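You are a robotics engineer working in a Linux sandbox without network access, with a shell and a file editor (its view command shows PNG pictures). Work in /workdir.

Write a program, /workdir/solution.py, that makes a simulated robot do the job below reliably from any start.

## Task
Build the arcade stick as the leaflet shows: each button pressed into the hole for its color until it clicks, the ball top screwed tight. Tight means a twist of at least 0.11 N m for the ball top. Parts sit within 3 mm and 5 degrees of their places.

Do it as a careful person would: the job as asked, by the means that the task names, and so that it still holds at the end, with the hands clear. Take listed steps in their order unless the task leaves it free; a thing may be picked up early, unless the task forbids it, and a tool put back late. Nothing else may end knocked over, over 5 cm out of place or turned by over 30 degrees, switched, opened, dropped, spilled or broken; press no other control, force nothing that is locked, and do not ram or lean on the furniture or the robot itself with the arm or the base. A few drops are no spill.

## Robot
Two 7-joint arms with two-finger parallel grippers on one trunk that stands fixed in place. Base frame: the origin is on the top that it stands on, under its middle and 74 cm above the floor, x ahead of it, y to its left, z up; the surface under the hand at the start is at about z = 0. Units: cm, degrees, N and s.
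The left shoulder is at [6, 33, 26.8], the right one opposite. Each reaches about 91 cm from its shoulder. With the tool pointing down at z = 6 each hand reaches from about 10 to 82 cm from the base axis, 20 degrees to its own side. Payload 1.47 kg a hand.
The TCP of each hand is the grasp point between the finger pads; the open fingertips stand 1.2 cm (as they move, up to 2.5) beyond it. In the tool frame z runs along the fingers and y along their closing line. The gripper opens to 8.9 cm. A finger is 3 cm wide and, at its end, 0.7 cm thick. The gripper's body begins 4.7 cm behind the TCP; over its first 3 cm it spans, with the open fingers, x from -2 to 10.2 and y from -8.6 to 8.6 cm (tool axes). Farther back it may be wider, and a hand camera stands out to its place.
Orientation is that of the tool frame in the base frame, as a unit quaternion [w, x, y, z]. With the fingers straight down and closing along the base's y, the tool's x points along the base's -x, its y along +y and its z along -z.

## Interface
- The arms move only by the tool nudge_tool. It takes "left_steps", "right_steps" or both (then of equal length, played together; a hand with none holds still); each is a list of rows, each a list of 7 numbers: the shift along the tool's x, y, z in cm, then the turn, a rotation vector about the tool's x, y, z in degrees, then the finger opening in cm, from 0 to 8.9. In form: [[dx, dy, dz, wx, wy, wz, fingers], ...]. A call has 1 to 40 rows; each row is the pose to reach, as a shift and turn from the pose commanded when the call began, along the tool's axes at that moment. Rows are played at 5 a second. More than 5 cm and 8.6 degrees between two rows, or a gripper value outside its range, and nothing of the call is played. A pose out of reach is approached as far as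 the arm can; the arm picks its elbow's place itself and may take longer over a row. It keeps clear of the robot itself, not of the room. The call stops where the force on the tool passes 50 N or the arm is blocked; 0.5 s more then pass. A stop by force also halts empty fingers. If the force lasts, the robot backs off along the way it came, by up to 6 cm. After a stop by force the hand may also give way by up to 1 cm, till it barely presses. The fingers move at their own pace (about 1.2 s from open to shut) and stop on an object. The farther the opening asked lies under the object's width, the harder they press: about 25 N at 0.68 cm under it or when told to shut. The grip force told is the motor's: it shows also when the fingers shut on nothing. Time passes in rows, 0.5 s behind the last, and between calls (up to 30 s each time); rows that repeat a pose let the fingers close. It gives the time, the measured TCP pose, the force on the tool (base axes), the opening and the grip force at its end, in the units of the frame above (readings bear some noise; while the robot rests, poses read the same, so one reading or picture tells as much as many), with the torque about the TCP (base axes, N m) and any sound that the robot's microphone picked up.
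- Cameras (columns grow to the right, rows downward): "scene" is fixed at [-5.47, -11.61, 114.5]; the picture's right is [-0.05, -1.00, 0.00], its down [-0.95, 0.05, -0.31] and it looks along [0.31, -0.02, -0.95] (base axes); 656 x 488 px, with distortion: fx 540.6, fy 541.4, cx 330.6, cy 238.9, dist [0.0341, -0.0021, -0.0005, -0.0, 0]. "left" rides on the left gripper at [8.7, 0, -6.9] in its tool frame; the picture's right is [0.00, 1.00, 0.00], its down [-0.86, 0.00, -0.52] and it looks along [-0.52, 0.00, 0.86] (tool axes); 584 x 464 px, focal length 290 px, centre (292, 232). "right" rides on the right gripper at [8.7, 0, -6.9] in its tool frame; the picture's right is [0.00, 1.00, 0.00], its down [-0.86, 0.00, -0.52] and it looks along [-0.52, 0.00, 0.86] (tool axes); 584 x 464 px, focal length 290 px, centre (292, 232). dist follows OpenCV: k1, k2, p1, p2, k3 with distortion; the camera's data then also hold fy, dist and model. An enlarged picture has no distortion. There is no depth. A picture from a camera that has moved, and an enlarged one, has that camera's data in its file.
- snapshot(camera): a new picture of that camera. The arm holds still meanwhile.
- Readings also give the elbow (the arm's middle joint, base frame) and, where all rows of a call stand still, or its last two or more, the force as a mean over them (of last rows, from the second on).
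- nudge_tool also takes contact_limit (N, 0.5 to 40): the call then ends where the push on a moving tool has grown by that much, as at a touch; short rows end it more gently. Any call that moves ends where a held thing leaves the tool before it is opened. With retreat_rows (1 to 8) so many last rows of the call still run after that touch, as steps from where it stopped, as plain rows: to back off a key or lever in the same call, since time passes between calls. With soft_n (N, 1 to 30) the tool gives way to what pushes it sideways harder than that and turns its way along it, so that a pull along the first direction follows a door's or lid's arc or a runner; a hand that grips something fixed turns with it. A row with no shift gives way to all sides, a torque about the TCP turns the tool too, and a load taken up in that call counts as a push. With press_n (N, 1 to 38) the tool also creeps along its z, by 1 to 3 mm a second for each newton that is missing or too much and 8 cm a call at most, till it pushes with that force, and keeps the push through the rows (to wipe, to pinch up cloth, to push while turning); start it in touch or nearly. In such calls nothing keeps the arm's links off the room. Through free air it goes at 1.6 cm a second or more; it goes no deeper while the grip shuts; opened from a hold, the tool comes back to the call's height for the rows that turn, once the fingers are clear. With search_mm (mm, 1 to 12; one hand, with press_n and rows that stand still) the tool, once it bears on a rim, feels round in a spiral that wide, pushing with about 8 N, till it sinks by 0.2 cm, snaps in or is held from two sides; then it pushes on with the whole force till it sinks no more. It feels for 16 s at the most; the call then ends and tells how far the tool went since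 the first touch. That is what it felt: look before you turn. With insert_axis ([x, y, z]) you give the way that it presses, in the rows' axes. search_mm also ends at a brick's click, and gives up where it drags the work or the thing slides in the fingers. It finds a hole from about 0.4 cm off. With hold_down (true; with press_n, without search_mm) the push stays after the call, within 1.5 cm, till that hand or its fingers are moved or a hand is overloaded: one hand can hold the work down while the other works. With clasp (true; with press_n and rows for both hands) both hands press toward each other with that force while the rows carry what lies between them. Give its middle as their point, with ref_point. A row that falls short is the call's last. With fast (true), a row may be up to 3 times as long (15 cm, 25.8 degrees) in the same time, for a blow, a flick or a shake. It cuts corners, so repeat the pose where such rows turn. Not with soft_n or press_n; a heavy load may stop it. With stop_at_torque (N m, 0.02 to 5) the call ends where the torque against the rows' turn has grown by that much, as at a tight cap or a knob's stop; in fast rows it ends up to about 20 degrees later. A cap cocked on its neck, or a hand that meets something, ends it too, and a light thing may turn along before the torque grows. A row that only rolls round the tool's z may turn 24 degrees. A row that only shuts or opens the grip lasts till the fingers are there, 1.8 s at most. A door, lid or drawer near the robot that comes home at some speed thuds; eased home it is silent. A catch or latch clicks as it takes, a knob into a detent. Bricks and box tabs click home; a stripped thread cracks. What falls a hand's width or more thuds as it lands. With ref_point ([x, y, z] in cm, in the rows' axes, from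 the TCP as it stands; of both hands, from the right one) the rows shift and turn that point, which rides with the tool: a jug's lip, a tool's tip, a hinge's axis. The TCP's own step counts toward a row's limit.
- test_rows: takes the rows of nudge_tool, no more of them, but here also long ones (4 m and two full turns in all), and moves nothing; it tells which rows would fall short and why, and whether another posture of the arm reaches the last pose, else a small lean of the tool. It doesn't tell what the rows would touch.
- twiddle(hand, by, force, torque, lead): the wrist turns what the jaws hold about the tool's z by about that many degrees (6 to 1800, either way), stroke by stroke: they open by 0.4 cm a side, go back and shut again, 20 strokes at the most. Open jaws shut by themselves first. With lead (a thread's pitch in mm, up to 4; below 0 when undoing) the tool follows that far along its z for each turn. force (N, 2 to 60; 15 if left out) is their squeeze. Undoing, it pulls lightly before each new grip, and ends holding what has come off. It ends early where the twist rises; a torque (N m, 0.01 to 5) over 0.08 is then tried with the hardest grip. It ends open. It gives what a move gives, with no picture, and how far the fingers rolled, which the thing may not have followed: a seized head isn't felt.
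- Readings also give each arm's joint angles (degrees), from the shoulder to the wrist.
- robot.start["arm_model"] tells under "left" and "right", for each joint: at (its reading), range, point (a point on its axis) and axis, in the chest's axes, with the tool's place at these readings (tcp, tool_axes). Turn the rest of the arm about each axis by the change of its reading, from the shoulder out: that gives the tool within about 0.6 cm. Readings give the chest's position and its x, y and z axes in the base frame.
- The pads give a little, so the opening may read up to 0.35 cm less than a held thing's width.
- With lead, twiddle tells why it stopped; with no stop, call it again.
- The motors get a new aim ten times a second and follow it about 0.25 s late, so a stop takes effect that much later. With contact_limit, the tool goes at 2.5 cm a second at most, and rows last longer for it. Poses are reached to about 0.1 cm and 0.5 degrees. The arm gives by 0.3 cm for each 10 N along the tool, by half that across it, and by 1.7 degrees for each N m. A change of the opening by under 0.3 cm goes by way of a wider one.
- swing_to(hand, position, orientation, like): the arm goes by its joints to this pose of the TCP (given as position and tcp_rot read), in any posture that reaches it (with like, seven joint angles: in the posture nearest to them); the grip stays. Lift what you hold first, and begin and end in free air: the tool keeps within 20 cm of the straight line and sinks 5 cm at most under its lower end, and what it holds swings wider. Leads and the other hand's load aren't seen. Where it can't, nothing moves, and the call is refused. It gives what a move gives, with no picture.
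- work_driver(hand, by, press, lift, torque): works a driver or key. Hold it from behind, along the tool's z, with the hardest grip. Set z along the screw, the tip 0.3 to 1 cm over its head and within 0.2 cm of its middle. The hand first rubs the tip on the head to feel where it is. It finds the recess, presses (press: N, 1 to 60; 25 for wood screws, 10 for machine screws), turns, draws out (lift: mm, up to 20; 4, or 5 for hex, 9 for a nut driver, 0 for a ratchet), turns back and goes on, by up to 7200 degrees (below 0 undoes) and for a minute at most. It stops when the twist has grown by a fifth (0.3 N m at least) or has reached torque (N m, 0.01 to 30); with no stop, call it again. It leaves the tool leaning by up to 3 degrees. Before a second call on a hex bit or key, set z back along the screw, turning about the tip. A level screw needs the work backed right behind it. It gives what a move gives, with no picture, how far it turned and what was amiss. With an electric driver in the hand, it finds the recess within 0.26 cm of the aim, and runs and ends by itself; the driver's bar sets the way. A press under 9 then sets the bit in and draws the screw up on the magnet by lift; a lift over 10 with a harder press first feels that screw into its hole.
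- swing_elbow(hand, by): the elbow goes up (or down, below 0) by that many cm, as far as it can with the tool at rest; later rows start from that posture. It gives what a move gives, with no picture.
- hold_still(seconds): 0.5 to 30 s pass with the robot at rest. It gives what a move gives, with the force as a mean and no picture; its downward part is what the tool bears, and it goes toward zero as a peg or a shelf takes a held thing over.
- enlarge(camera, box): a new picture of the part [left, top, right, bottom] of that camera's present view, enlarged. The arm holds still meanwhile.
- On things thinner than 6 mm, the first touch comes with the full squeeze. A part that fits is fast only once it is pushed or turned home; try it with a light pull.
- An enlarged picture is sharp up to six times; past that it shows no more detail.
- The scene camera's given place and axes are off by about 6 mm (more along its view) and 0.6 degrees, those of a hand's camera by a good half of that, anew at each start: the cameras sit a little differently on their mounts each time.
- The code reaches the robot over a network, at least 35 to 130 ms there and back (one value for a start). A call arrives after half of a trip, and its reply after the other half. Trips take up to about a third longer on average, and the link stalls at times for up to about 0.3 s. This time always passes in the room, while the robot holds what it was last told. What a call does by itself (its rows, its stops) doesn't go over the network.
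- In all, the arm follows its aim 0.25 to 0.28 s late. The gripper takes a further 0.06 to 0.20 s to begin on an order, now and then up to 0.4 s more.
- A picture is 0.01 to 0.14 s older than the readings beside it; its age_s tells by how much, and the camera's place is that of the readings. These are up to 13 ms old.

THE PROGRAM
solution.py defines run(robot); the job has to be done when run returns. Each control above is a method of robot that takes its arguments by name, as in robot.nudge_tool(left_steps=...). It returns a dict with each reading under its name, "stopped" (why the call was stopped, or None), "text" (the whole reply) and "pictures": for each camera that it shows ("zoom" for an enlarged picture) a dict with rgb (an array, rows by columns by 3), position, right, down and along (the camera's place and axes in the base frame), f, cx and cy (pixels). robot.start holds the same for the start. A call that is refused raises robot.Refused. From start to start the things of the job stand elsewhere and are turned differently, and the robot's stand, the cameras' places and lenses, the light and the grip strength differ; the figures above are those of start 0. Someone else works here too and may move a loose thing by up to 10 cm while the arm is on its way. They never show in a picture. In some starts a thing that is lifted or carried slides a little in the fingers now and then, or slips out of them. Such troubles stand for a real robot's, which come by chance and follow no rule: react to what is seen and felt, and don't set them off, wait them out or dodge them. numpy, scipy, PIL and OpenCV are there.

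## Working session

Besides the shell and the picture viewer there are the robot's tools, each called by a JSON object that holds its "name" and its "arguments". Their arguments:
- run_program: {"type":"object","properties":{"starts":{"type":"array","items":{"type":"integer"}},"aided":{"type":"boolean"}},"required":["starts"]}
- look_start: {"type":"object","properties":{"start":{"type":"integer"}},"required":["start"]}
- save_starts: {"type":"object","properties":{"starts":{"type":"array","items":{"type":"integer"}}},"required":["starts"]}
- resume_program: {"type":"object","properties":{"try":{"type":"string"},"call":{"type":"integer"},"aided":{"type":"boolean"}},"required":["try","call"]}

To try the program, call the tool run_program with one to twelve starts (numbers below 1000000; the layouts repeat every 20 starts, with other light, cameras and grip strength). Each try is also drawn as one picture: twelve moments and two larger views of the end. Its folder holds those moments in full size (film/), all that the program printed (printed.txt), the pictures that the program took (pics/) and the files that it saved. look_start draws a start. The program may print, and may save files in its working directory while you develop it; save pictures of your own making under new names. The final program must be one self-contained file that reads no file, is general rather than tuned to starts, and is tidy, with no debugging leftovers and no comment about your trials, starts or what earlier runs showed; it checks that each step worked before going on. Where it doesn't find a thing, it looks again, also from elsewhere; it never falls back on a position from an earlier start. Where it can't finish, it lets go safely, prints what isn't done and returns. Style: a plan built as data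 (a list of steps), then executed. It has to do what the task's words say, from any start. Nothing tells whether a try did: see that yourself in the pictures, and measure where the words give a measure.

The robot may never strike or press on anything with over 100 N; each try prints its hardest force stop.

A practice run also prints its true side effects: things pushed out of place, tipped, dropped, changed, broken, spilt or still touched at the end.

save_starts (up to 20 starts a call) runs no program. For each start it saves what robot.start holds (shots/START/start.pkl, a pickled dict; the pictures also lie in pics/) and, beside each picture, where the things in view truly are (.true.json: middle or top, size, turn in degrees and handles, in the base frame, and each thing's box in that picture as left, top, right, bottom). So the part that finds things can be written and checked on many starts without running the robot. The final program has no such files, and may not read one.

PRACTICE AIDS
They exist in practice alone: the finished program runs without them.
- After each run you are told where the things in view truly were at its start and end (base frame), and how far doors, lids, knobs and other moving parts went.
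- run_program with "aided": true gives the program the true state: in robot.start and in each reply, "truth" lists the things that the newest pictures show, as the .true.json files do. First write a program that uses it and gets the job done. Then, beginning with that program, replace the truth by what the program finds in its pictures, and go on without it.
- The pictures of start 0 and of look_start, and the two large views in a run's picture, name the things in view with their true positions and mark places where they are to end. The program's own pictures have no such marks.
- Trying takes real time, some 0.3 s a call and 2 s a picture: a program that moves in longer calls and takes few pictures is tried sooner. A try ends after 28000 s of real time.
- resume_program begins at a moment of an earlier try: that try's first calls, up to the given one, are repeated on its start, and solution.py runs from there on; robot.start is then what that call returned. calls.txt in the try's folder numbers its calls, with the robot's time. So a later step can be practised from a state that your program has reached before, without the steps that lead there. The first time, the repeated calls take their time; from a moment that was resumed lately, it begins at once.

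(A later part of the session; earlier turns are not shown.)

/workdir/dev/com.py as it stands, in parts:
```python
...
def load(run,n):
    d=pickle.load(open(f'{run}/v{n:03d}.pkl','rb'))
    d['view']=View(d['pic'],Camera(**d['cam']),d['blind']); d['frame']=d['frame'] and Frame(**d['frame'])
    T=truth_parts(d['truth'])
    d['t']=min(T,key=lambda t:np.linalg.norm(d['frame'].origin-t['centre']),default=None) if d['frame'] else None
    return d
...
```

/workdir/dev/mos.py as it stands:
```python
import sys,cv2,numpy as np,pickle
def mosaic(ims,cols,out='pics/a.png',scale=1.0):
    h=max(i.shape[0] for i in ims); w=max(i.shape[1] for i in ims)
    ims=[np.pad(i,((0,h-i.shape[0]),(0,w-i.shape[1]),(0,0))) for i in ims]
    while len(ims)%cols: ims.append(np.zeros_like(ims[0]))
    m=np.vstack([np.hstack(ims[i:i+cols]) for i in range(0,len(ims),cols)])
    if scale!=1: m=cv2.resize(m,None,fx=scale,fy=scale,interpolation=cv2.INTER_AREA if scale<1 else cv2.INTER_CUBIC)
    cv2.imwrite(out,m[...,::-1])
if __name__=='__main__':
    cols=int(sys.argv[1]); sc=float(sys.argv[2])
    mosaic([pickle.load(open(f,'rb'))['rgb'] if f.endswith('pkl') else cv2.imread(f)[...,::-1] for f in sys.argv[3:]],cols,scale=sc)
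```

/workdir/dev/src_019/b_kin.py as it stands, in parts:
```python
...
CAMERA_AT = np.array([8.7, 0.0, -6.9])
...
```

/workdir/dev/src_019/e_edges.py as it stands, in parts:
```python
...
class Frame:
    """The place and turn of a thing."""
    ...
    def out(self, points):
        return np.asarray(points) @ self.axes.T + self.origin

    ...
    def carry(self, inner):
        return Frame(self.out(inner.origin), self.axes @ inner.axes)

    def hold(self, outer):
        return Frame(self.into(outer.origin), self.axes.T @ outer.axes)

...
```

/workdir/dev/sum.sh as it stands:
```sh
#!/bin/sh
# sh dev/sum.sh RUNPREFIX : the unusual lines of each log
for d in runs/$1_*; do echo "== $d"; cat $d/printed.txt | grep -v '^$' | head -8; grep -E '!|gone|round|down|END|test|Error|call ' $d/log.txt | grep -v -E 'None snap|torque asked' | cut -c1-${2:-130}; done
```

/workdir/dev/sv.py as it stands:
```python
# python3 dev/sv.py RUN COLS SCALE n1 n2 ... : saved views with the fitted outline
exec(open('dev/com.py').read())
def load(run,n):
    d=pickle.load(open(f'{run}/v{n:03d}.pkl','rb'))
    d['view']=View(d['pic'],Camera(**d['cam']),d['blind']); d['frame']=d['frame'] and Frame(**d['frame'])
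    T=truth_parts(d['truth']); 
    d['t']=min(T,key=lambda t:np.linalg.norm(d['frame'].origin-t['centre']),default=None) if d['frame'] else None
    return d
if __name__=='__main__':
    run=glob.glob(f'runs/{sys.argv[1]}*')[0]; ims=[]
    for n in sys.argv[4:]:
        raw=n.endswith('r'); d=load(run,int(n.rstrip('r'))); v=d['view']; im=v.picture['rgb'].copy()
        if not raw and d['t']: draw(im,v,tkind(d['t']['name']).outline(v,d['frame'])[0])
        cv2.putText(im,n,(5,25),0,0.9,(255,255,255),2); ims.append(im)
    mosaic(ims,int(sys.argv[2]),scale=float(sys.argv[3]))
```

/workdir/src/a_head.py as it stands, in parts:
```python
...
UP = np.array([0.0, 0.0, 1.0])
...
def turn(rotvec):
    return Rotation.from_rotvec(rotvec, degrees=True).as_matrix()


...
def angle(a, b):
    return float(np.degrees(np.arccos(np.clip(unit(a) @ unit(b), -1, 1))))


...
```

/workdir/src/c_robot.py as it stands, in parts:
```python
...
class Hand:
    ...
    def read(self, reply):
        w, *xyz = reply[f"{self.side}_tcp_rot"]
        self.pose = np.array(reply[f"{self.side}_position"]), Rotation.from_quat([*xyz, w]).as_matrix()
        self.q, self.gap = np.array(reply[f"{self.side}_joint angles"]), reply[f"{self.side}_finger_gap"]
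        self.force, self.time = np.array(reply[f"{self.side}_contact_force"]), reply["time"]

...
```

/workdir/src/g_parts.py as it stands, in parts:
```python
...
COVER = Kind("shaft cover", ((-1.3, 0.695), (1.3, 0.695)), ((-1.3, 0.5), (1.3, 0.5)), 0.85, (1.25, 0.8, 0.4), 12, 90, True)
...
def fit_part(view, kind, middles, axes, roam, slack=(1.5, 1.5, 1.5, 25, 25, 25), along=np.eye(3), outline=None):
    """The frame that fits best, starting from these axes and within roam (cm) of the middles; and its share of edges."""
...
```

{"name": "run_program", "arguments": {"starts": [101,118,116,112,106,117,113,100], "aided": true}}

```text
start 101: the program ran to its end; ended at 1265 s after 780 calls; force stops 0; side effects: none; picture: runs/022_start101/film.png
truly, at the start (base frame, cm): arcade stick case middle [26.5, -15.0, 4.7], turned -90.0 degrees; shaft cover middle [38.3, 12.7, 0.7], turned -91.0 degrees; ball top middle [12.4, 1.5, 1.7], turned -155.0 degrees; big teal button middle [26.5, -43.0, 2.3], turned -90.0 degrees; big yellow button middle [36.2, -54.4, 1.8], turned 35.0 degrees; big purple button middle [42.6, -55.6, 1.4], turned -142.0 degrees; big yellow button middle [38.0, -45.9, 1.8], turned 98.0 degrees; big purple button middle [8.1, -58.0, 1.4], turned 165.0 degrees; big teal button middle [8.4, -44.7, 1.4], turned 146.0 degrees; big orange button middle [27.8, -56.1, 1.6], turned 176.0 degrees; small white button middle [8.4, 11.2, 1.4], turned -96.0 degrees; small white button middle [41.8, 18.2, 1.4], turned 99.0 degrees; leaflet middle [54.2, -15.2, 13.3], turned -85.0 degrees; blue dish towel middle [53.6, 23.5, 1.9], its own corners [[55.6, 39.3, 0.1], [60.3, 27.3, 0.1], [61.0, 12.5, 0.1], [57.7, 15.2, 1.3]], 24%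 lying open; big button board middle [26.5, -43.0, 0.5], turned -90.0 degrees; stick parts board middle [26.5, 13.0, 1.2], turned -90.0 degrees
truly, at the end (base frame, cm): arcade stick case middle [26.5, -15.0, 4.7], turned -90.0 degrees; dust washer middle [25.3, -6.5, 5.7], turned -165.0 degrees; shaft cover middle [25.3, -6.5, 7.1], turned 119.0 degrees; ball top middle [25.3, -6.5, 10.0], turned 109.0 degrees; big teal button middle [26.9, -14.4, 5.0], turned -75.0 degrees; big orange button middle [23.4, -26.1, 5.0], turned -96.0 degrees; big yellow button middle [22.7, -14.4, 5.0], turned -65.0 degrees; big purple button middle [27.6, -26.1, 5.0], turned -86.0 degrees; big yellow button middle [28.2, -22.2, 5.0], turned -169.0 degrees; big purple button middle [24.0, -18.3, 5.0], turned 161.0 degrees; big teal button middle [24.0, -22.2, 5.0], turned -95.0 degrees; big orange button middle [28.2, -18.3, 5.0], turned -128.0 degrees; small white button middle [33.2, -26.1, 5.0], turned -35.0 degrees; small red button middle [33.2, -18.3, 5.0], turned -180.0 degrees; small green button middle [33.2, -22.2, 5.0], turned -64.0 degrees; small white button middle [33.2, -14.4, 5.0], turned -116.0 degrees

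start 118: the program ran to its end; ended at 1328 s after 770 calls; force stops 0; side effects: none; picture: runs/022_start118/film.png
truly, at the start (base frame, cm): arcade stick case middle [31.5, 20.0, 4.7], turned -90.0 degrees; dust washer middle [31.5, 41.5, 1.9], turned -90.0 degrees; shaft cover middle [41.4, 36.2, 1.3], turned -16.0 degrees; ball top middle [44.0, 50.2, 1.7], turned 103.0 degrees; big teal button middle [40.1, -2.2, 2.3], turned 17.0 degrees; big orange button middle [9.6, 3.4, 1.4], turned -99.0 degrees; big yellow button middle [54.5, -7.0, 1.4], turned -19.0 degrees; big purple button middle [16.8, -7.4, 1.4], turned 78.0 degrees; big yellow button middle [32.5, -16.2, 2.3], turned -112.0 degrees; big purple button middle [45.9, -9.1, 1.4], turned -143.0 degrees; big teal button middle [39.8, -17.4, 2.3], turned 167.0 degrees; big orange button middle [13.2, -15.3, 1.4], turned 143.0 degrees; small red button middle [15.9, 36.3, 1.4], turned -90.0 degrees; small green button middle [44.7, 44.7, 1.3], turned 59.0 degrees; small white button middle [36.7, 62.2, 1.4], turned 2.0 degrees; leaflet middle [57.0, 20.0, 13.3], turned -90.0 degrees
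truly, at the end (base frame, cm): arcade stick case middle [31.5, 20.0, 4.7], turned -90.0 degrees; dust washer middle [30.3, 28.5, 5.7], turned 139.0 degrees; shaft cover middle [30.3, 28.5, 7.1], turned -20.0 degrees; ball top middle [30.3, 28.5, 10.0], turned -5.0 degrees; big teal button middle [31.9, 20.6, 5.0], turned -11.0 degrees; small white button middle [38.2, 20.6, 5.0], turned 2.0 degrees; small red button middle [38.2, 16.7, 5.0], turned 172.0 degrees; small green button middle [38.2, 12.8, 5.0], turned 101.0 degrees; small white button middle [38.2, 8.9, 5.0], turned -72.0 degrees

start 116: the program ran to its end; ended at 1005 s after 622 calls; force stops 0; side effects: none; picture: runs/022_start116/film.png
truly, at the start (base frame, cm): arcade stick case middle [31.5, 20.0, 4.7], turned -90.0 degrees; dust washer middle [32.3, 43.3, 1.9], turned -88.0 degrees; shaft cover middle [42.7, 36.9, 1.3], turned 24.0 degrees; ball top middle [52.2, 47.7, 1.7], turned 69.0 degrees; big teal button middle [9.4, -11.5, 1.4], turned 1.0 degrees; big orange button middle [16.0, 4.7, 1.4], turned 157.0 degrees; big yellow button middle [43.9, -5.3, 1.4], turned 177.0 degrees; big purple button middle [35.1, -14.7, 2.3], turned -6.0 degrees; big yellow button middle [15.7, -16.2, 1.4], turned 74.0 degrees; big purple button middle [41.5, -22.4, 1.4], turned -2.0 degrees; big teal button middle [59.3, -9.5, 1.4], turned 122.0 degrees; big orange button middle [37.1, -1.9, 2.3], turned 19.0 degrees; small white button middle [15.2, 57.9, 1.4], turned -51.0 degrees; small green button middle [17.4, 21.9, 1.4], turned 53.0 degrees; small white button middle [15.8, 50.3, 1.4], turned -25.0 degrees; stick parts board middle [32.1, 49.8, 1.2], turned -88.0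 degrees
truly, at the end (base frame, cm): arcade stick case middle [31.5, 20.0, 4.7], turned -90.0 degrees; dust washer middle [30.3, 28.5, 5.7], turned 67.0 degrees; shaft cover middle [30.3, 28.5, 7.1], turned 18.0 degrees; ball top middle [30.3, 28.5, 10.0], turned 89.0 degrees; big teal button middle [29.0, 12.8, 5.0], turned 124.0 degrees; big orange button middle [28.4, 8.9, 5.0], turned 174.0 degrees; big yellow button middle [27.7, 20.6, 5.0], turned 101.0 degrees; big purple button middle [29.0, 16.7, 5.0], turned -38.0 degrees; big yellow button middle [33.2, 12.8, 5.0], turned 165.0 degrees; big purple button middle [32.6, 8.9, 5.0], turned -118.0 degrees; big teal button middle [31.9, 20.6, 5.0], turned 145.0 degrees; big orange button middle [33.2, 16.7, 5.0], turned 80.0 degrees; small white button middle [38.2, 20.6, 5.0], turned -11.0 degrees; small red button middle [38.2, 16.7, 5.0], turned 124.0 degrees; small green button middle [38.2, 12.8, 5.0], turned 124.0 degrees; small white button middle [38.2, 8.9, 5.0], turned 8.0 degrees

start 112: the program ran to its end; ended at 1030 s after 623 calls; force stops 0; side effects: none; picture: runs/022_start112/film.png
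truly, at the start (base frame, cm): arcade stick case middle [31.5, 0.0, 4.7], turned -90.0 degrees; dust washer middle [31.5, 21.5, 1.9], turned -90.0 degrees; shaft cover middle [19.9, 21.3, 0.7], turned -87.0 degrees; ball top middle [16.9, 33.1, 1.7], turned 47.0 degrees; big teal button middle [33.1, -46.3, 1.4], turned -109.0 degrees; big orange button middle [40.3, -43.3, 1.4], turned -141.0 degrees; big yellow button middle [15.6, -4.8, 1.4], turned -82.0 degrees; big purple button middle [39.0, -23.5, 2.3], turned 117.0 degrees; big yellow button middle [25.3, -45.6, 1.4], turned -95.0 degrees; big purple button middle [51.8, -27.2, 1.4], turned -164.0 degrees; big teal button middle [37.7, -32.0, 2.3], turned -20.0 degrees; big orange button middle [47.1, -39.5, 1.4], turned -40.0 degrees; small white button middle [15.7, 6.4, 1.4], turned -70.0 degrees; small red button middle [46.5, 32.1, 1.4], turned -39.0 degrees; small green button middle [14.5, 22.3, 1.4], turned -8.0 degrees; blue dish towel middle [58.9, 39.0, 2.2], its own corners [[60.6, 54.3, 0.1], [65.3, 42.2, 0.1], [66.3, 27.6, 0.7], [64.2, 32.8, 3.4]], 21% lying open
truly, at the end (base frame, cm): arcade stick case middle [31.5, 0.0, 4.7], turned -90.0 degrees; dust washer middle [30.3, 8.5, 5.7], turned -61.0 degrees; shaft cover middle [30.2, 8.5, 7.1], turned 150.0 degrees; ball top middle [30.2, 8.5, 10.0], turned -48.0 degrees; big teal button middle [31.9, 0.6, 5.0], turned 25.0 degrees; big orange button middle [28.4, -11.1, 5.0], turned -100.0 degrees; big yellow button middle [27.7, 0.6, 5.0], turned 156.0 degrees; big purple button middle [32.6, -11.1, 5.0], turned 161.0 degrees; big yellow button middle [33.2, -7.2, 5.0], turned -19.0 degrees; big purple button middle [29.0, -3.3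, 5.0], turned 149.0 degrees; big teal button middle [29.0, -7.2, 5.0], turned 129.0 degrees; big orange button middle [33.2, -3.3, 5.0], turned 51.0 degrees; small white button middle [38.2, -11.1, 5.0], turned -117.0 degrees; small red button middle [38.2, -3.3, 5.0], turned -66.0 degrees; small green button middle [38.2, -7.2, 5.0], turned 130.0 degrees; small white button middle [38.2, 0.6, 5.0], turned -106.0 degrees

start 106: the program ran to its end; ended at 985 s after 589 calls; force stops 0; side effects: none; picture: runs/022_start106/film.png
truly, at the start (base frame, cm): arcade stick case middle [31.5, 20.0, 4.7], turned -90.0 degrees; dust washer middle [31.5, 41.5, 1.9], turned -90.0 degrees; shaft cover middle [21.5, 62.6, 1.3], turned -76.0 degrees; ball top middle [17.7, 45.8, 1.7], turned -127.0 degrees; big teal button middle [49.1, -2.8, 1.4], turned -83.0 degrees; big purple button middle [55.5, -6.5, 1.4], turned 124.0 degrees; big yellow button middle [34.3, -25.6, 1.4], turned -71.0 degrees; big purple button middle [38.0, -8.0, 2.3], turned -90.0 degrees; small white button middle [16.8, 58.8, 1.4], turned 87.0 degrees; small red button middle [44.5, 37.6, 1.4], turned 117.0 degrees; small green button middle [34.0, 63.5, 1.4], turned -84.0 degrees; small white button middle [44.7, 52.7, 1.4], turned 58.0 degrees; leaflet middle [58.5, 27.8, 13.3], turned -92.0 degrees; big button board middle [31.5, -8.0, 0.5], turned -90.0 degrees; stick parts board middle [31.5, 48.0, 1.2], turned -90.0 degrees; pink record cloth middle [63.4, -24.5, 1.5], its own corners [[56.5, -17.5, 0.1], [60.8, -24.8, 0.1], [65.7, -38.7, 0.2], [58.2, -23.7, 2.4]], 27% lying open
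truly, at the end (base frame, cm): arcade stick case middle [31.5, 20.0, 4.7], turned -90.0 degrees; dust washer middle [30.2, 28.5, 5.7], turned 169.0 degrees; shaft cover middle [30.2, 28.5, 7.1], turned -151.0 degrees; ball top middle [30.2, 28.5, 10.0], turned 118.0 degrees; big yellow button middle [27.7, 20.6, 5.0], turned 89.0 degrees; big purple button middle [32.6, 8.9, 5.0], turned 169.0 degrees; big yellow button middle [33.2, 12.8, 5.0], turned -26.0 degrees; big purple button middle [29.0, 16.7, 5.0], turned 3.0 degrees; big teal button middle [31.9, 20.6, 5.0], turned -57.0 degrees; big orange button middle [33.2, 16.7, 5.0], turned -130.0 degrees; small white button middle [38.2, 8.9, 5.0], turned 86.0 degrees; small red button middle [38.2, 16.7, 5.0], turned 120.0 degrees; small green button middle [38.2, 12.8, 5.0], turned -125.0 degrees; small white button middle [38.2, 20.6, 5.0], turned 4.0 degrees

start 117: the program ran to its end; ended at 1030 s after 602 calls; force stops 0; side effects: none; picture: runs/022_start117/film.png
truly, at the start (base frame, cm): arcade stick case middle [31.5, 0.0, 4.7], turned -90.0 degrees; dust washer middle [31.5, 21.5, 1.9], turned -90.0 degrees; shaft cover middle [17.8, 15.8, 1.3], turned 46.0 degrees; ball top middle [16.7, 21.3, 1.7], turned -55.0 degrees; big teal button middle [49.2, -28.2, 1.4], turned 175.0 degrees; big orange button middle [16.7, 0.3, 1.4], turned -32.0 degrees; big yellow button middle [32.8, -33.6, 2.3], turned 65.0 degrees; big purple button middle [46.8, -35.7, 1.4], turned 160.0 degrees; big purple button middle [22.0, -46.5, 1.4], turned -91.0 degrees; big teal button middle [36.9, -44.6, 1.4], turned 178.0 degrees; big orange button middle [14.2, -25.6, 1.4], turned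 -18.0 degrees; small white button middle [18.0, 34.0, 1.4], turned -171.0 degrees; small red button middle [36.5, 44.4, 1.4], turned -124.0 degrees; small green button middle [47.9, 26.5, 1.4], turned 24.0 degrees; small white button middle [46.4, 32.3, 1.4], turned 30.0 degrees; leaflet middle [57.4, -0.1, 13.3], turned -91.0 degrees
truly, at the end (base frame, cm): arcade stick case middle [31.5, 0.0, 4.7], turned -90.0 degrees; dust washer middle [30.3, 8.5, 5.7], turned 147.0 degrees; shaft cover middle [30.3, 8.5, 7.1], turned 17.0 degrees; ball top middle [30.3, 8.5, 10.0], turned -120.0 degrees; big teal button middle [29.0, -7.2, 5.0], turned -31.0 degrees; big orange button middle [33.2, -3.3, 5.0], turned -34.0 degrees; big yellow button middle [27.7, 0.6, 5.0], turned -10.0 degrees; big purple button middle [32.6, -11.1, 5.0], turned -140.0 degrees; big yellow button middle [33.2, -7.2, 5.0], turned 162.0 degrees; big purple button middle [29.0, -3.3, 5.0], turned -86.0 degrees; big teal button middle [31.9, 0.6, 5.0], turned -50.0 degrees; big orange button middle [28.4, -11.1, 5.0], turned -17.0 degrees; small white button middle [38.2, -11.1, 5.0], turned -47.0 degrees; small red button middle [38.2, -3.3, 5.0], turned 178.0 degrees; small green button middle [38.2, -7.2, 5.0], turned -17.0 degrees; small white button middle [38.2, 0.6, 5.0], turned 154.0 degrees

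start 113: the program ran to its end; ended at 1085 s after 636 calls; force stops 0; side effects: none; picture: runs/022_start113/film.png
truly, at the start (base frame, cm): arcade stick case middle [31.5, -10.0, 4.7], turned -90.0 degrees; dust washer middle [31.5, 11.5, 1.9], turned -90.0 degrees; shaft cover middle [17.7, 19.3, 1.3], turned 101.0 degrees; ball top middle [19.0, 25.5, 1.7], turned 24.0 degrees; big orange button middle [16.7, -17.0, 1.4], turned 115.0 degrees; big yellow button middle [52.3, -37.1, 1.4], turned -8.0 degrees; big purple button middle [45.2, -37.5, 1.4], turned 23.0 degrees; big purple button middle [28.6, -57.1, 1.4], turned -43.0 degrees; big teal button middle [24.4, -50.1, 1.6], turned -3.0 degrees; big orange button middle [34.9, -43.2, 2.3], turned 4.0 degrees; small white button middle [55.0, 19.1, 1.4], turned 19.0 degrees; small red button middle [17.5, -1.8, 1.4], turned -14.0 degrees; small green button middle [16.2, -11.6, 1.4], turned -164.0 degrees; small white button middle [34.0, 34.4, 1.4], turned 104.0 degrees; big button board middle [31.5, -38.0, 0.5], turned -90.0 degrees; stick parts board middle [31.5, 18.0, 1.2], turned -90.0 degrees
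truly, at the end (base frame, cm): arcade stick case middle [31.5, -10.0, 4.7], turned -90.0 degrees; dust washer middle [30.3, -1.5, 5.7], turned 81.0 degrees; shaft cover middle [30.3, -1.5, 7.1], turned 73.0 degrees; ball top middle [30.3, -1.5, 10.0], turned -55.0 degrees; big teal button middle [31.9, -9.4, 5.0], turned 55.0 degrees; big orange button middle [33.2, -13.3, 5.0], turned 71.0 degrees; big yellow button middle [27.7, -9.4, 5.0], turned -128.0 degrees; big purple button middle [29.0, -13.3, 5.0], turned 5.0 degrees; big yellow button middle [33.2, -17.2, 5.0], turned 18.0 degrees; big purple button middle [32.6, -21.1, 5.0], turned 62.0 degrees; big teal button middle [29.0, -17.2, 5.0], turned 107.0 degrees; big orange button middle [28.4, -21.1, 5.0], turned 96.0 degrees; small white button middle [38.2, -9.4, 5.0], turned -176.0 degrees; small red button middle [38.2, -13.3, 5.0], turned -29.0 degrees; small green button middle [38.2, -17.2, 5.0], turned 137.0 degrees; small white button middle [38.2, -21.1, 5.0], turned -1.0 degrees

start 100: the program ran to its end; ended at 1257 s after 716 calls; force stops 0; side effects: none; picture: runs/022_start100/film.png
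truly, at the start (base frame, cm): arcade stick case middle [26.5, -15.0, 4.7], turned -90.0 degrees; ball top middle [26.0, 26.4, 1.7], turned 122.0 degrees; big teal button middle [45.7, -43.5, 1.4], turned 111.0 degrees; big orange button middle [32.3, -43.4, 2.3], turned 36.0 degrees; big yellow button middle [30.8, -56.5, 1.4], turned -75.0 degrees; big purple button middle [38.2, -43.1, 1.4], turned -116.0 degrees; big yellow button middle [25.3, -47.9, 2.3], turned -46.0 degrees; big purple button middle [39.0, -59.4, 1.4], turned -97.0 degrees; big teal button middle [7.1, -44.9, 1.4], turned -65.0 degrees; big orange button middle [24.6, -58.8, 1.4], turned -106.0 degrees; small white button middle [38.6, 2.3, 1.3], turned -117.0 degrees; small red button middle [39.4, -2.8, 1.4], turned -77.0 degrees; small white button middle [38.5, 13.6, 1.4], turned 125.0 degrees; leaflet middle [53.5, -13.2, 13.3], turned -88.0 degrees; blue dish towel middle [53.6, 23.5, 1.9], its own corners [[55.6, 39.3, 0.1], [60.3, 27.2, 0.1], [61.0, 12.5, 0.1], [57.7, 15.2, 1.3]], 24% lying open; stick parts board middle [26.5, 13.0, 1.2], turned -90.0 degrees
truly, at the end (base frame, cm): arcade stick case middle [26.5, -15.0, 4.7], turned -90.0 degrees; dust washer middle [25.3, -6.5, 5.7], turned 177.0 degrees; shaft cover middle [25.2, -6.5, 7.1], turned 23.0 degrees; ball top middle [25.3, -6.5, 10.0], turned 119.0 degrees; big teal button middle [26.9, -14.4, 5.0], turned 170.0 degrees; big orange button middle [23.4, -26.1, 5.0], turned 12.0 degrees; big yellow button middle [28.2, -22.2, 5.0], turned -30.0 degrees; big purple button middle [27.6, -26.1, 5.0], turned -56.0 degrees; big yellow button middle [22.7, -14.4, 5.0], turned -87.0 degrees; big purple button middle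 [24.0, -18.3, 5.0], turned -63.0 degrees; big teal button middle [24.0, -22.2, 5.0], turned 102.0 degrees; big orange button middle [28.2, -18.3, 5.0], turned -12.0 degrees; small white button middle [33.2, -14.4, 5.0], turned 131.0 degrees; small red button middle [33.2, -18.3, 5.0], turned -79.0 degrees; small green button middle [33.2, -22.2, 5.0], turned -78.0 degrees; small white button middle [33.2, -26.1, 5.0], turned 63.0 degrees
```

```bash
cd /workdir && sh dev/sum.sh 022 125; for d in runs/022_*; do echo -n "$d: "; awk '/dust washer on the shaft/{f=1} /shaft cover on the shaft/{printf " | "} /ball top screwed/{printf " || "} f && /lead/{printf "%s/%s ", $3,$4} f && /shoulder/{printf "s"} f && /!/{printf "! "}' $d/log.txt | cut -c1-200; echo; done | grep -v '^$'
```

```text
== runs/022_start100
139/69   down [22.8 14.4  0.9] 22 lean 69 [-0.02 -0.04 -0.  ] [0.5 0.2 0.6] left [   7.3   28.3    2.5  134.5   36.1   81.4 -
643/426   down [ 25.2 -48.    0.9] 0 lean -30 [-0.04 -0.02 -0.01] [ 0.  -0.3  0.7] right [-59.2 -12.8   0.1 167.8  46.   42.6
761/490   down [ 42.  -40.8   0. ] 0 lean 0 [-0.08  0.04  0.03] [0.  0.3 0.6] right [-12.3   2.9  -0.2 151.1   0.4  26.1 -12.
833/517   down [ 32.4 -38.4   0.9] 0 lean 30 [ 0.02 -0.11 -0.1 ] [-1.  -0.6  0.8] left [ 70.4  53.2  -0.7  80.  -14.8  17.9  
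950/605   ! it has shifted in the fingers 
956/611   ! it has turned in the fingers 
1257/716 END real 1559 cpu 186 
== runs/022_start101
368/257   down [27.6 19.2  0.9] 6 lean 54 [ 0.04  0.06 -0.03] [-0.5  0.6  0.7] right [ 72.5  39.    1.4 139.2  14.4 -52.8  -1
637/452   down [ 32.4 -38.4   0.9] 0 lean -30 [ 0.   -0.05 -0.02] [-0.1  0.6  0.5] right [-30.7  -7.4   0.1 162.   44.4  43.4
735/513   down [22.8 14.4  0.9] 0 lean -30 [-0.11 -0.02 -0.06] [0.  0.4 0.1] left [ 28.9 -15.   -0.5 170.3  53.2  38.9  42. ]
874/621   ! it has turned in the fingers 
881/627   ! it has turned in the fingers 
894/635   down [ 42.  -40.8   0. ] 45 lean 45 [ 0.03  0.05 -0.22] [0.  0.  1.5] left [ 66.3  66.   -4.5  62.5 -50.7  13.6  66
948/665   down [22.8 14.4  0.9] 158 lean 68 [ 0.09 -0.03 -0.09] [0.9 0.2 0.2] right [ 95.6  37.9   1.4 116.  -74.7  74.1 153.
1265/780 END real 1590 cpu 180 
== runs/022_start106
985/589 END real 1219 cpu 113 
== runs/022_start112
705/513   down [ 37.2 -26.4   0.9] 22 lean 68 [-0.01  0.    0.04] [-0.9  0.5  0.2] right [ -12.7   39.7    0.   110.7   29.7 
1030/623 END real 1229 cpu 130 
== runs/022_start113
414/269   down [ 32.4 -31.2   0.9] 0 lean -30 [ 0.01  0.03 -0.03] [-0.4 -0.6  0. ] right [-12.6   2.8   2.9 148.8  20.4  55.2
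633/431   down [ 46.8 -36.    0. ] 0 lean 58 [ 0.1   0.   -0.12] [ 0.2 -0.2  0. ] right [  9.1  46.   -0.6 162.5  19.8 -84.8 
1085/636 END real 1360 cpu 130 
== runs/022_start116
185/103   down [27.6 50.4  0.9] 0 lean -31 [-0.02  0.03 -0.05] [ 0.6 -0.3 -0.6] left [-52.3   2.2  -3.  150.4  29.2  52.4  26
1005/622 END real 1239 cpu 121 
== runs/022_start117
1030/602 END real 1246 cpu 116 
== runs/022_start118
201/106   down [30.  -2.4  0.9] 0 lean -31 [ 0.08 -0.03  0.07] [ 0.8 -0.4  0.2] left [ 48.4  29.9   2.3 107.4   9.5  71.7  15
276/160     call swing_to None thud 
277/161     call swing_to stopped (left hand): the held thing left the tool; the commanded pose is now the measured one None 
277/161   ! it slipped out of the fingers 
361/198   round [31.43 19.96  0.  ] 0.98 0.95 [('white', array([38.08, 24.56,  7.  ]), 2.0), ('white', array([33.31, 32.35,  
456/237   round [31.47 19.95  0.  ] 0.98 0.97 [('green', array([41.96, 75.93,  1.4 ]), 1.0), ('red', array([-7.32, 21.16,  1.
520/285   ! it has turned in the fingers 
529/292   down [30.  -2.4  0.9] 0 lean 52 [0.01 0.01 0.02] [ 0.9 -0.2  0.7] left [ 78.   32.5   0.4 112.6 -42.4  75.4 150. ] 
1328/770 END real 1558 cpu 176 
runs/022_start100: 2.8/2.87  | ! ! sssssssssss3.0/2.96  || 0.4/0.33 
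runs/022_start101: ssssss2.8/2.72  | ! ! ss3.0/2.96  || 0.4/0.14 0.4/0.31 
runs/022_start106: 2.8/2.41  | ssssss3.0/3.0  || 0.4/0.35 
runs/022_start112: 2.8/2.73  | 3.0/3.0  || 0.4/0.28 
runs/022_start113: 2.8/2.75  | 3.0/2.96  || 0.4/0.32 
runs/022_start116: 2.8/2.78  | 3.0/2.95  || 0.4/0.41 
runs/022_start117: s2.8/2.84  | sssss3.0/3.01  || 0.4/0.29 
runs/022_start118: 2.8/2.73  | 3.0/2.94  || 0.4/0.18 
```

```bash
cd /workdir && python - <<'EOF'
import pickle,glob
for run in ('runs/022_start118','runs/022_start106'):
    T={}
    for f in sorted(glob.glob(run+'/v*.pkl'))[-12:]:
        for t in pickle.load(open(f,'rb'))['truth']:
            if 'button' in t['name'] and 'board' not in t['name'] and 'centre' in t: T[(t['name'],round(t['centre'][0]),round(t['centre'][1]))]=(t['centre'],t['tilt'])
    print(run,len(T))
    for k,v in sorted(T.items()): print('  ',k[0],v)
EOF
```

```text
runs/022_start118 11
   big orange button ([28.4, 8.9, 5.0], 0)
   big orange button ([33.2, 16.7, 5.0], 0)
   big purple button ([29.0, 16.7, 5.0], 0)
   big purple button ([32.6, 8.9, 5.0], 0)
   big teal button ([29.0, 12.8, 5.0], 0)
   big teal button ([31.9, 20.6, 5.0], 0)
   big yellow button ([27.7, 20.6, 5.0], 0)
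   small green button ([38.2, 12.8, 5.0], 0)
   small red button ([38.2, 16.7, 5.0], 0)
   small white button ([38.2, 8.9, 5.0], 0)
   small white button ([38.2, 20.6, 5.0], 0)
runs/022_start106 12
   big orange button ([28.4, 8.9, 5.0], 0)
   big orange button ([33.2, 16.7, 5.0], 0)
   big purple button ([29.0, 16.7, 5.0], 0)
   big purple button ([32.6, 8.9, 5.0], 0)
   big teal button ([29.0, 12.8, 5.0], 0)
   big teal button ([31.9, 20.6, 5.0], 0)
   big yellow button ([27.7, 20.6, 5.0], 0)
   big yellow button ([33.2, 12.8, 5.0], 0)
   small green button ([38.2, 12.8, 5.0], 0)
   small red button ([38.2, 16.7, 5.0], 0)
   small white button ([38.2, 8.9, 5.0], 0)
   small white button ([38.2, 20.6, 5.0], 0)
```

```bash
cd /workdir && awk '/shaft cover on the shaft/{f=1} /ball top screwed/{f=0} f' runs/022_start100/log.txt | grep -v refused | cut -c1-150; awk '/shaft cover on the shaft/{f=1} /ball top screwed/{f=0} f' runs/022_start101/log.txt | grep -v refused| cut -c1-150;  awk '/^277/{f=1} /^6[0-9][0-9]\//{f=0} f' runs/022_start118/log.txt | grep -v refused| cut -c1-330; grep -A8 "hole 7$" runs/022_start118/log.txt | cut -c1-140
```

```text
927/585 shaft cover on the shaft 
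931/589   examine red [ 5.86 14.54  1.4 ] shaft cover red 0.94 tilt 1 ERR [-0.03  0.01  0.03] shaft cover T0 #66
939/596   again [-0.   -0.01 -0.02] 0.96 tilt 0 ERR [-0.03 -0.    0.02] shaft cover T0 #67
943/598   pick left 1.3 lean -10 [ 0.03 -0.03  0.03] [ 84.1 -25.6   3.1 177.3   9.8  37.6  18.7] 
945/599   grip 1.38 [ 0.03 -0.02  0.01] 
950/604   case [-0.03 -0.07  0.02] 0.76 
950/605   load [ 0.64 -0.18 -0.2 ] -53.5 0.71 0.86 1.38 tilt 43 ERR [ 0.26 -0.6   0.05] shaft cover T0 #68
950/605   ! it has shifted in the fingers 
956/611   load [-0.   -0.01 -0.01] -10.1 0.71 0.75 1.38 tilt 31 ERR [ 0.01 -0.    0.03] shaft cover T31 #69
956/611   ! it has turned in the fingers 
962/616   case [-0.04 -0.09  0.02] 0.75 
962/617   load [-0.01  0.06  0.05] -9.9 0.68 0.83 1.38 tilt 0 ERR [-0.01 -0.01  0.03] shaft cover T0 #70
964/619   case [-0.04 -0.07  0.  ] 0.75 
964/620   load [-0.08  0.06  0.13] -9.6 0.71 0.71 1.38 tilt 0 ERR [-0.07  0.06 -0.05] shaft cover T0 #71
970/622    shoulder [-0.02  0.07 -1.42] 
973/624    shoulder [-0.15 -0.06 -1.26] 
976/626    shoulder [-0.05 -0.07 -1.25] 
978/628    shoulder [ 0.03 -0.11 -1.26] 
982/630    shoulder [ 0.15 -0.02 -1.27] 
985/632    shoulder [ 0.04  0.07 -1.43] 
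988/634    shoulder [ 0.01  0.08 -1.38] 
990/636    shoulder [-0.18 -0.02 -1.26] 
993/638    shoulder [ 0.02 -0.15 -1.26] 
996/640    shoulder [ 0.07 -0.09 -1.24] 
999/642    shoulder [ 0.14  0.03 -1.29] 
1004/644   lead 3.0 2.96 [-0.03  0.12 -2.96] [ 66.8  11.5  -1.2 124.2  -4.3  53.2 -21.7] 
1012/650   case [-0.04 -0.1   0.  ] 0.79 
1012/651   seat [-0.04  0.03 -0.02] 0.87 tilt 1 ERR [-0.09 -0.02 -0.02] shaft cover T0 #72
839/593 shaft cover on the shaft 
844/597   examine red [37.81 12.52  1.47] shaft cover red 0.81 tilt 90 ERR [-0.07  0.06 -0.12] shaft cover T90 #65
855/604   again [-0.05 -0.05  0.13] 0.88 tilt 91 ERR [-0.12  0.01  0.02] shaft cover T90 #66
859/606   pick left 14.9 lean 0 [-0.02 -0.01 -0.06] [ 29.6   8.1   2.  146.7  -1.1  24.8  31. ] 
861/607   grip 1.39 [-0.02 -0.01 -0.06] 
874/621   load [-0.7   0.08  0.64] 104.4 0.83 0.92 1.39 tilt 59 ERR [-0.13 -0.01 -0.96] shaft cover T45 #67
874/621   ! it has turned in the fingers 
881/627   load [-0.01 -0.01  0.03] 89.4 0.89 0.82 1.39 tilt 120 ERR [-0.12 -0.04 -0.  ] shaft cover T121 #68
881/627   ! it has turned in the fingers 
888/633   load [-0.17  0.02  0.09] 90.1 0.91 0.89 1.39 tilt 46 ERR [-0.07  0.07 -0.05] shaft cover T46 #69
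894/635   down [ 42.  -40.8   0. ] 45 lean 45 [ 0.03  0.05 -0.22] [0.  0.  1.5] left [ 66.3  66.   -4.5  62.5 -50.7  13.6  66.8] 
915/646   examine red [ 42.23 -41.28   1.33] shaft cover red 0.88 tilt 90 ERR [ 0.11  0.07 -0.12] shaft cover T90 #70
924/652   again [-0.04 -0.01  0.05] 0.91 tilt 89 ERR [ 0.08  0.06 -0.06] shaft cover T90 #71
928/654   pick right 15.0 lean 0 [ 0.03  0.05 -0.02] [-16.9   7.5   3.7 147.5  -1.3  25.2  33.2] 
930/655   grip 1.4 [ 0.03  0.05 -0.02] 
942/663   load [-0.   -0.05  0.12] -90.6 0.7 0.76 1.4 tilt 159 ERR [ 0.13  0.04 -0.1 ] shaft cover T22 #72
948/665   down [22.8 14.4  0.9] 158 lean 68 [ 0.09 -0.03 -0.09] [0.9 0.2 0.2] right [ 95.6  37.9   1.4 116.  -74.7  74.1 153.1] 
959/673   examine red [22.39 14.36  2.29] shaft cover red 0.9 tilt 1 ERR [0.12 0.08 0.1 ] shaft cover T0 #73
966/679   again [-0.07  0.   -0.1 ] 0.87 tilt 0 ERR [0.05 0.08 0.  ] shaft cover T0 #74
970/681   pick right 0.6 lean 0 [0.04 0.02 0.03] [ 70.1  22.3   1.1 121.2  -0.9  36.8  56.7] 
971/682   grip 1.3 [0.04 0.02 0.03] 
977/687   case [0.06 0.03 0.02] 0.64 
977/688   load [-0.03 -0.1  -0.19] 1.1 0.69 0.76 1.3 tilt 1 ERR [ 0.19 -0.01  0.18] shaft cover T0 #75
978/690   case [0.06 0.02 0.  ] 0.65 
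978/691   load [-0.07 -0.09 -0.07] 0.6 0.73 0.77 1.3 tilt 1 ERR [0.12 0.03 0.08] shaft cover T1 #76
984/693    shoulder [ 0.02  0.01 -1.26] 
986/695    shoulder [-0.06  0.   -1.22] 
991/697   lead 3.0 2.96 [-0.04 -0.07 -2.96] [ 53.7 -14.3   0.3 156.1  -0.6  38.3 114.7] 
999/703   case [0.08 0.03 0.  ] 0.69 
999/704   seat [-0.01  0.   -0.01] 0.9 tilt 0 ERR [ 0.07  0.07 -0.01] shaft cover T0 #77
277/161     call swing_to stopped (left hand): the held thing left the tool; the commanded pose is now the measured one None 
277/161   ! it slipped out of the fingers 
361/198   round [31.43 19.96  0.  ] 0.98 0.95 [('white', array([38.08, 24.56,  7.  ]), 2.0), ('white', array([33.31, 32.35,  7.  ]), 1.0), ('white', array([38.91, 22.77,  7.  ]), 1.0), ('white', array([37.83, 29.27,  7.  ]), 1.0)] 
456/237   round [31.47 19.95  0.  ] 0.98 0.97 [('green', array([41.96, 75.93,  1.4 ]), 1.0), ('red', array([-7.32, 21.16,  1.4 ]), 1.0)] 
470/244   examine green [41.85 76.03  1.4 ] small button green 0.86 tilt 84 ERR [ 0.04 -0.   -0.03] small green button T83 #14
478/250   again [0.07 0.06 0.04] 0.86 tilt 83 ERR [0.1  0.05 0.01] small green button T83 #15
482/252   pick left 9.0 lean -24 [-0.06 -0.11  0.06] [-49.8  54.9   0.1  64.8  -0.9  83.8  -1.8] 
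484/253   grip 2.71 [-0.06 -0.11  0.07] 
520/285   load [0.01 0.07 0.38] 52.2 0.52 0.9 2.69 tilt 8 ERR [ 0.04 -0.02 -0.06] small green button T7 #16
520/285   ! it has turned in the fingers 
524/290   load [0.   0.08 0.34] 51.8 0.57 0.89 2.69 tilt 1 ERR [-0.03 -0.07 -0.08] small green button T1 #17
529/292   down [30.  -2.4  0.9] 0 lean 52 [0.01 0.01 0.02] [ 0.9 -0.2  0.7] left [ 78.   32.5   0.4 112.6 -42.4  75.4 150. ] 
540/300   examine green [29.91 -2.69  2.31] small button green 0.89 tilt 0 ERR [0.02 0.01 0.06] small green button T0 #18
546/306   again [ 0.   -0.02 -0.05] 0.86 tilt 0 ERR [ 0.03 -0.01  0.02] small green button T0 #19
550/308   pick left 0.9 lean 0 [ 0.05 -0.04 -0.02] [ 56.5  11.   -0.7 137.7   0.   31.3 100.7] 
552/309   grip 2.67 [ 0.05 -0.04 -0.01] 
559/315   case [0.03 0.03 0.01] 0.83 
559/316   load [-0.01 -0.    0.03] -0.1 0.7 0.74 2.67 tilt 0 ERR [ 0.   -0.07 -0.02] small green button T0 #20
562/318   case [0.05 0.04 0.01] 0.87 
562/319   load [-0.01  0.01  0.01] -0.1 0.78 0.78 2.67 tilt 0 ERR [-0.03 -0.03 -0.03] small green button T0 #21
567/321   lead 0.9 0.88 [ 0.06  0.03 -0.88] [ 33.4  -2.3  -1.5 146.2   0.   36.2 121.8] 
578/328     call nudge_tool None snap 
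578/328   press -0.02 7.8 [True, False] 
579/329 white small button in hole 4 
585/334   examine white [38.14 24.51  7.  ] small button None 0.31 tilt 28 ERR [-0.62  2.72  2.65] small white button T0 #22
590/338   examine white [37.96 29.33  7.  ] dust washer None 0.41 tilt 51 ERR [-2.99 -6.27  5.48] shaft cover T0 #23
595/342   examine white [37.07 62.26  1.4 ] small button white 0.87 tilt 1 ERR [ 0.01  0.   -0.02] small white button T0 #24
```

```bash
cd /workdir && python dev/sv.py 022_start100 3 0.7 68 69 70 && cp pics/a.png pics/b.png && python dev/sv.py 022_start101 3 0.7 67 68 69 && python -c "
import cv2,numpy as np
a=np.vstack([cv2.imread('pics/b.png'),cv2.imread('pics/a.png')]); cv2.imwrite('pics/a.png',((a/255.)**.6*255).astype('uint8'))"; grep -n -A12 "hole 7 " runs/022_start118/log.txt | cut -c1-140
```

```text
112:723/436 yellow big button in hole 7 
113-729/441   examine yellow [ 32.3  -16.72   2.3 ] big button yellow 0.91 tilt 0 ERR [ 0.02 -0.02  0.03] big yellow button T0 #36
114-734/446   again [-0.02 -0.01 -0.02] 0.9 tilt 0 ERR [ 0.   -0.03  0.02] big yellow button T0 #37
115-738/448   pick left 0.7 lean 0 [-0.11  0.04 -0.03] [ 61.2  30.7   0.6 106.8  -0.5  42.7 107.4] 
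116-740/449   grip 3.3 [-0.1   0.04 -0.01] 
117-747/454   case [ 0.06  0.06 -0.  ] 0.68 
118-747/455   load [0.02 0.03 0.04] -0.1 0.86 0.86 3.3 tilt 0 ERR [ 0.01  0.03 -0.07] big yellow button T0 #38
119-749/457   case [0.05 0.04 0.02] 0.75 
120-749/458   load [-0.02  0.02  0.01] 0.0 0.85 0.87 3.3 tilt 0 ERR [-0.03 -0.02  0.03] big yellow button T0 #39
121-755/460   lead 0.9 0.8 [ 0.08  0.02 -0.8 ] [ 37.1  -9.9  -0.7 154.3   0.2  35.7 111.2] 
122-766/467     call nudge_tool None snap 
123-766/467   press -0.03 10.2 [True, False] 
124-767/468 purple big button in hole 8 
```

View /workdir/pics/a.png

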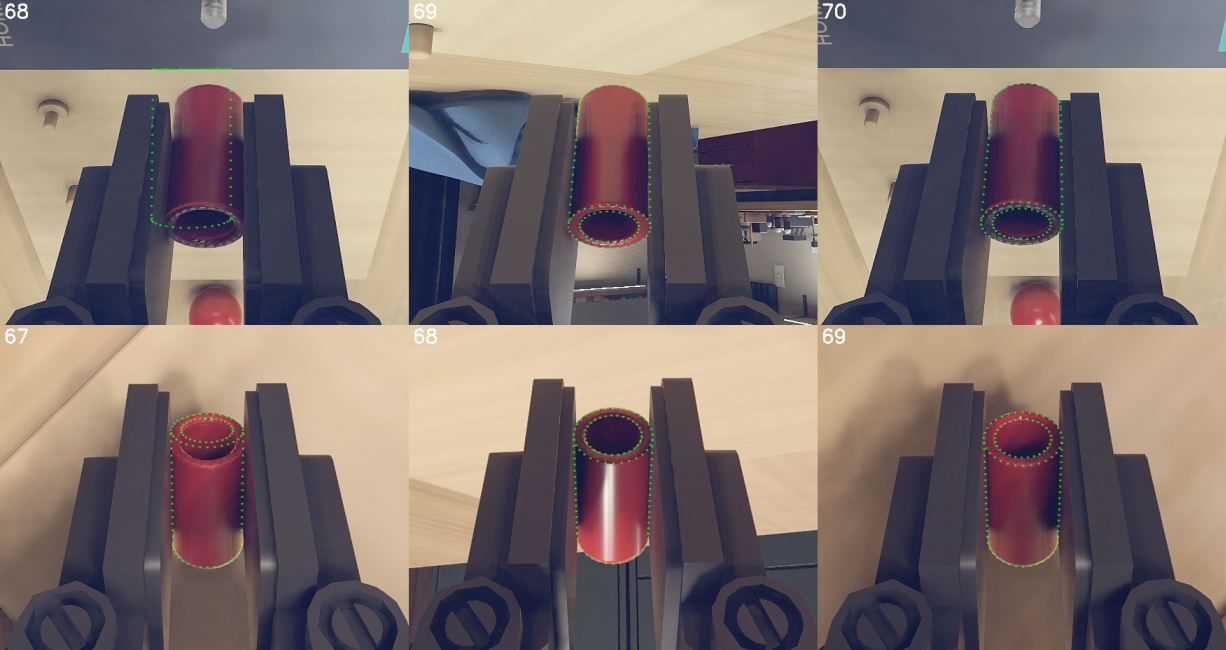

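```bash
cd /workdir && cat > dev/t45.py <<'EOF'
exec(open('dev/com.py').read())
import re
from multiprocessing import Pool
def tool_of(p):
    ax=np.column_stack([p['right'],p['down'],p['along']]) @ np.array([[0,1,0],[-0.8564,0,-0.5162],[-0.5162,0,0.8564]])
    ax=Rotation.from_matrix(ax).as_matrix()
    return Frame(p['position']-ax@CAMERA_AT,ax)
D=[]
for run in sorted(glob.glob('runs/02[012]*')+glob.glob('runs/01[89]*')):
    groups=[[]]
    for l in open(run+'/log.txt'):
        if ' grip ' in l: groups.append([])
        if ' load ' in l and 'shaft cover' in l: groups[-1].append(int(l.split('#')[1]))
    for g in groups:
        ds=[load(run,n) for n in g]; ds=[d for d in ds if d['t'] and 'cover' in d['t']['name']]
        if not ds: continue
        def err(d):
            t=angle(d['frame'].axes[:,2],UP); return np.linalg.norm(d['frame'].origin-d['t']['centre'])+abs(min(t,180-t)-min(d['t']['tilt'],180-d['t']['tilt']))/15
        b=min(ds,key=err)
        if err(b)>0.35: continue
        held=tool_of(b['view'].picture).hold(b['frame']); held.origin[1]=0
        for n,d in zip(g,ds[:8]): d['held']=held; d['id']=run[5:]+'#'+str(n); D.append(d)
print(len(D))
def est(a):
    d=D[a[0]]; pitch0,mode=a[1:]
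    v=d['view']; tool=tool_of(v.picture); kind=COVER; gap=float(d['a'][-1]); true=tool.carry(d['held'])
    R=turn(tool.axes[:,1]*pitch0); g=true.out(kind.grip*UP)
    gripped=Frame(g+R@(true.origin-g),R@true.axes)
    def outline(view,frame):
        p,t=kind.outline(view,frame)
        k=np.abs((p-(tool.origin if mode==0 else frame.origin))@tool.axes[:,1])<gap/2-.05
        return p[k],t[k]
    middles, axis = gripped.origin + np.arange(-1.0, 0.55, 0.1)[:, None] * UP, gripped.axes[:, 2]
    axes = [turn(tool.axes[:, 1] * pitch) @ axis for pitch in range(-60, 61, 4)]
    slid = fit_part(v, kind, middles, [axis], 0.1, (0.1, 0.1, 0.1, 1, 1.5, 1), tool.axes, outline)
    turned = fit_part(v, kind, middles[::5], axes, 1.2, (1, 0.3, 1, 2, 10, 2), tool.axes, outline)
    def rec(fit):
        f,s=fit; dg=f.out(kind.grip*UP)-gripped.out(kind.grip*UP)
        return dict(e=np.linalg.norm(f.origin-d['t']['centre']),t=angle(f.axes[:,2],true.axes[:,2]),s=s,h=np.linalg.norm(dg[:2]),f=np.linalg.norm(dg),p=angle(f.axes[:,2],axis))
    return d['id'],rec(slid),rec(turned)
O={}
with Pool(2) as pool:
  for p in(0,15):
    for m in(0,1): O[p,m]=pool.map(est,[(i,p*(-1)**i,m) for i in range(len(D))])
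pickle.dump(O,open('dev/t45.pkl','wb'))
EOF
time OMP_NUM_THREADS=1 timeout 570 python dev/t45.py
cat > dev/t46.py <<'EOF'
import pickle,numpy as np
np.set_printoptions(precision=2,suppress=True)
O=pickle.load(open('dev/t45.pkl','rb'))
for (p,m),R in O.items():
  print('pitch',p,'mode',m)
  for key,a,b,cap in(('h',.04,.3,.2),('f',.04,.3,.2),('f',.04,.2,.2),('f',.06,.15,.2),('f',.08,.2,.2),('f',9,0,0)):
    r=[(x[2] if x[2]['s']>x[1]['s']+a+min(b*x[2][key],cap) else x[1]) for x in R]
    E=np.array([x['e'] for x in r]); T=np.array([x['t'] for x in r])
    print('  ',key,a,b,'e',np.percentile(E,[50,90,100]),'e>.4',(E>.4).sum(),'tilt>3',(T>3).sum(),'>8',(T>8).sum(),[x[0] for x,t in zip(R,T) if t>8][:5] if p==0 else '')
EOF
python dev/t46.py
```

```text
162
pitch 0 mode 0
   h 0.04 0.3 e [0.12 0.18 0.67] e>.4 1 tilt>3 3 >8 1 ['022_start100#70']
   f 0.04 0.3 e [0.12 0.18 0.67] e>.4 1 tilt>3 3 >8 1 ['022_start100#70']
   f 0.04 0.2 e [0.12 0.18 0.67] e>.4 1 tilt>3 3 >8 1 ['022_start100#70']
   f 0.06 0.15 e [0.12 0.18 0.67] e>.4 1 tilt>3 3 >8 1 ['022_start100#70']
   f 0.08 0.2 e [0.12 0.18 0.67] e>.4 1 tilt>3 3 >8 1 ['022_start100#70']
   f 9 0 e [0.12 0.18 0.37] e>.4 0 tilt>3 0 >8 0 []
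pitch 0 mode 1
   h 0.04 0.3 e [0.12 0.18 0.67] e>.4 1 tilt>3 3 >8 1 ['022_start100#70']
   f 0.04 0.3 e [0.12 0.18 0.67] e>.4 1 tilt>3 3 >8 1 ['022_start100#70']
   f 0.04 0.2 e [0.12 0.18 0.67] e>.4 1 tilt>3 3 >8 1 ['022_start100#70']
   f 0.06 0.15 e [0.12 0.18 0.67] e>.4 1 tilt>3 3 >8 1 ['022_start100#70']
   f 0.08 0.2 e [0.12 0.18 0.67] e>.4 1 tilt>3 3 >8 1 ['022_start100#70']
   f 9 0 e [0.12 0.18 0.37] e>.4 0 tilt>3 0 >8 0 []
pitch 15 mode 0
   h 0.04 0.3 e [0.12 0.4  1.55] e>.4 17 tilt>3 25 >8 17 
   f 0.04 0.3 e [0.12 0.43 1.55] e>.4 18 tilt>3 27 >8 20 
   f 0.04 0.2 e [0.12 0.4  1.55] e>.4 17 tilt>3 25 >8 17 
   f 0.06 0.15 e [0.12 0.43 1.55] e>.4 18 tilt>3 26 >8 18 
   f 0.08 0.2 e [0.12 0.41 1.55] e>.4 17 tilt>3 30 >8 23 
   f 9 0 e [0.27 0.43 0.96] e>.4 26 tilt>3 162 >8 162 
pitch 15 mode 1
   h 0.04 0.3 e [0.11 0.22 1.36] e>.4 13 tilt>3 20 >8 12 
   f 0.04 0.3 e [0.11 0.22 1.23] e>.4 12 tilt>3 20 >8 12 
   f 0.04 0.2 e [0.11 0.22 1.23] e>.4 12 tilt>3 20 >8 12 
   f 0.06 0.15 e [0.11 0.22 1.23] e>.4 13 tilt>3 20 >8 12 
   f 0.08 0.2 e [0.11 0.24 1.23] e>.4 13 tilt>3 27 >8 19 
   f 9 0 e [0.27 0.41 0.97] e>.4 25 tilt>3 162 >8 162 
real	1m2.030s
user	1m55.400s
sys	0m3.359s
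```

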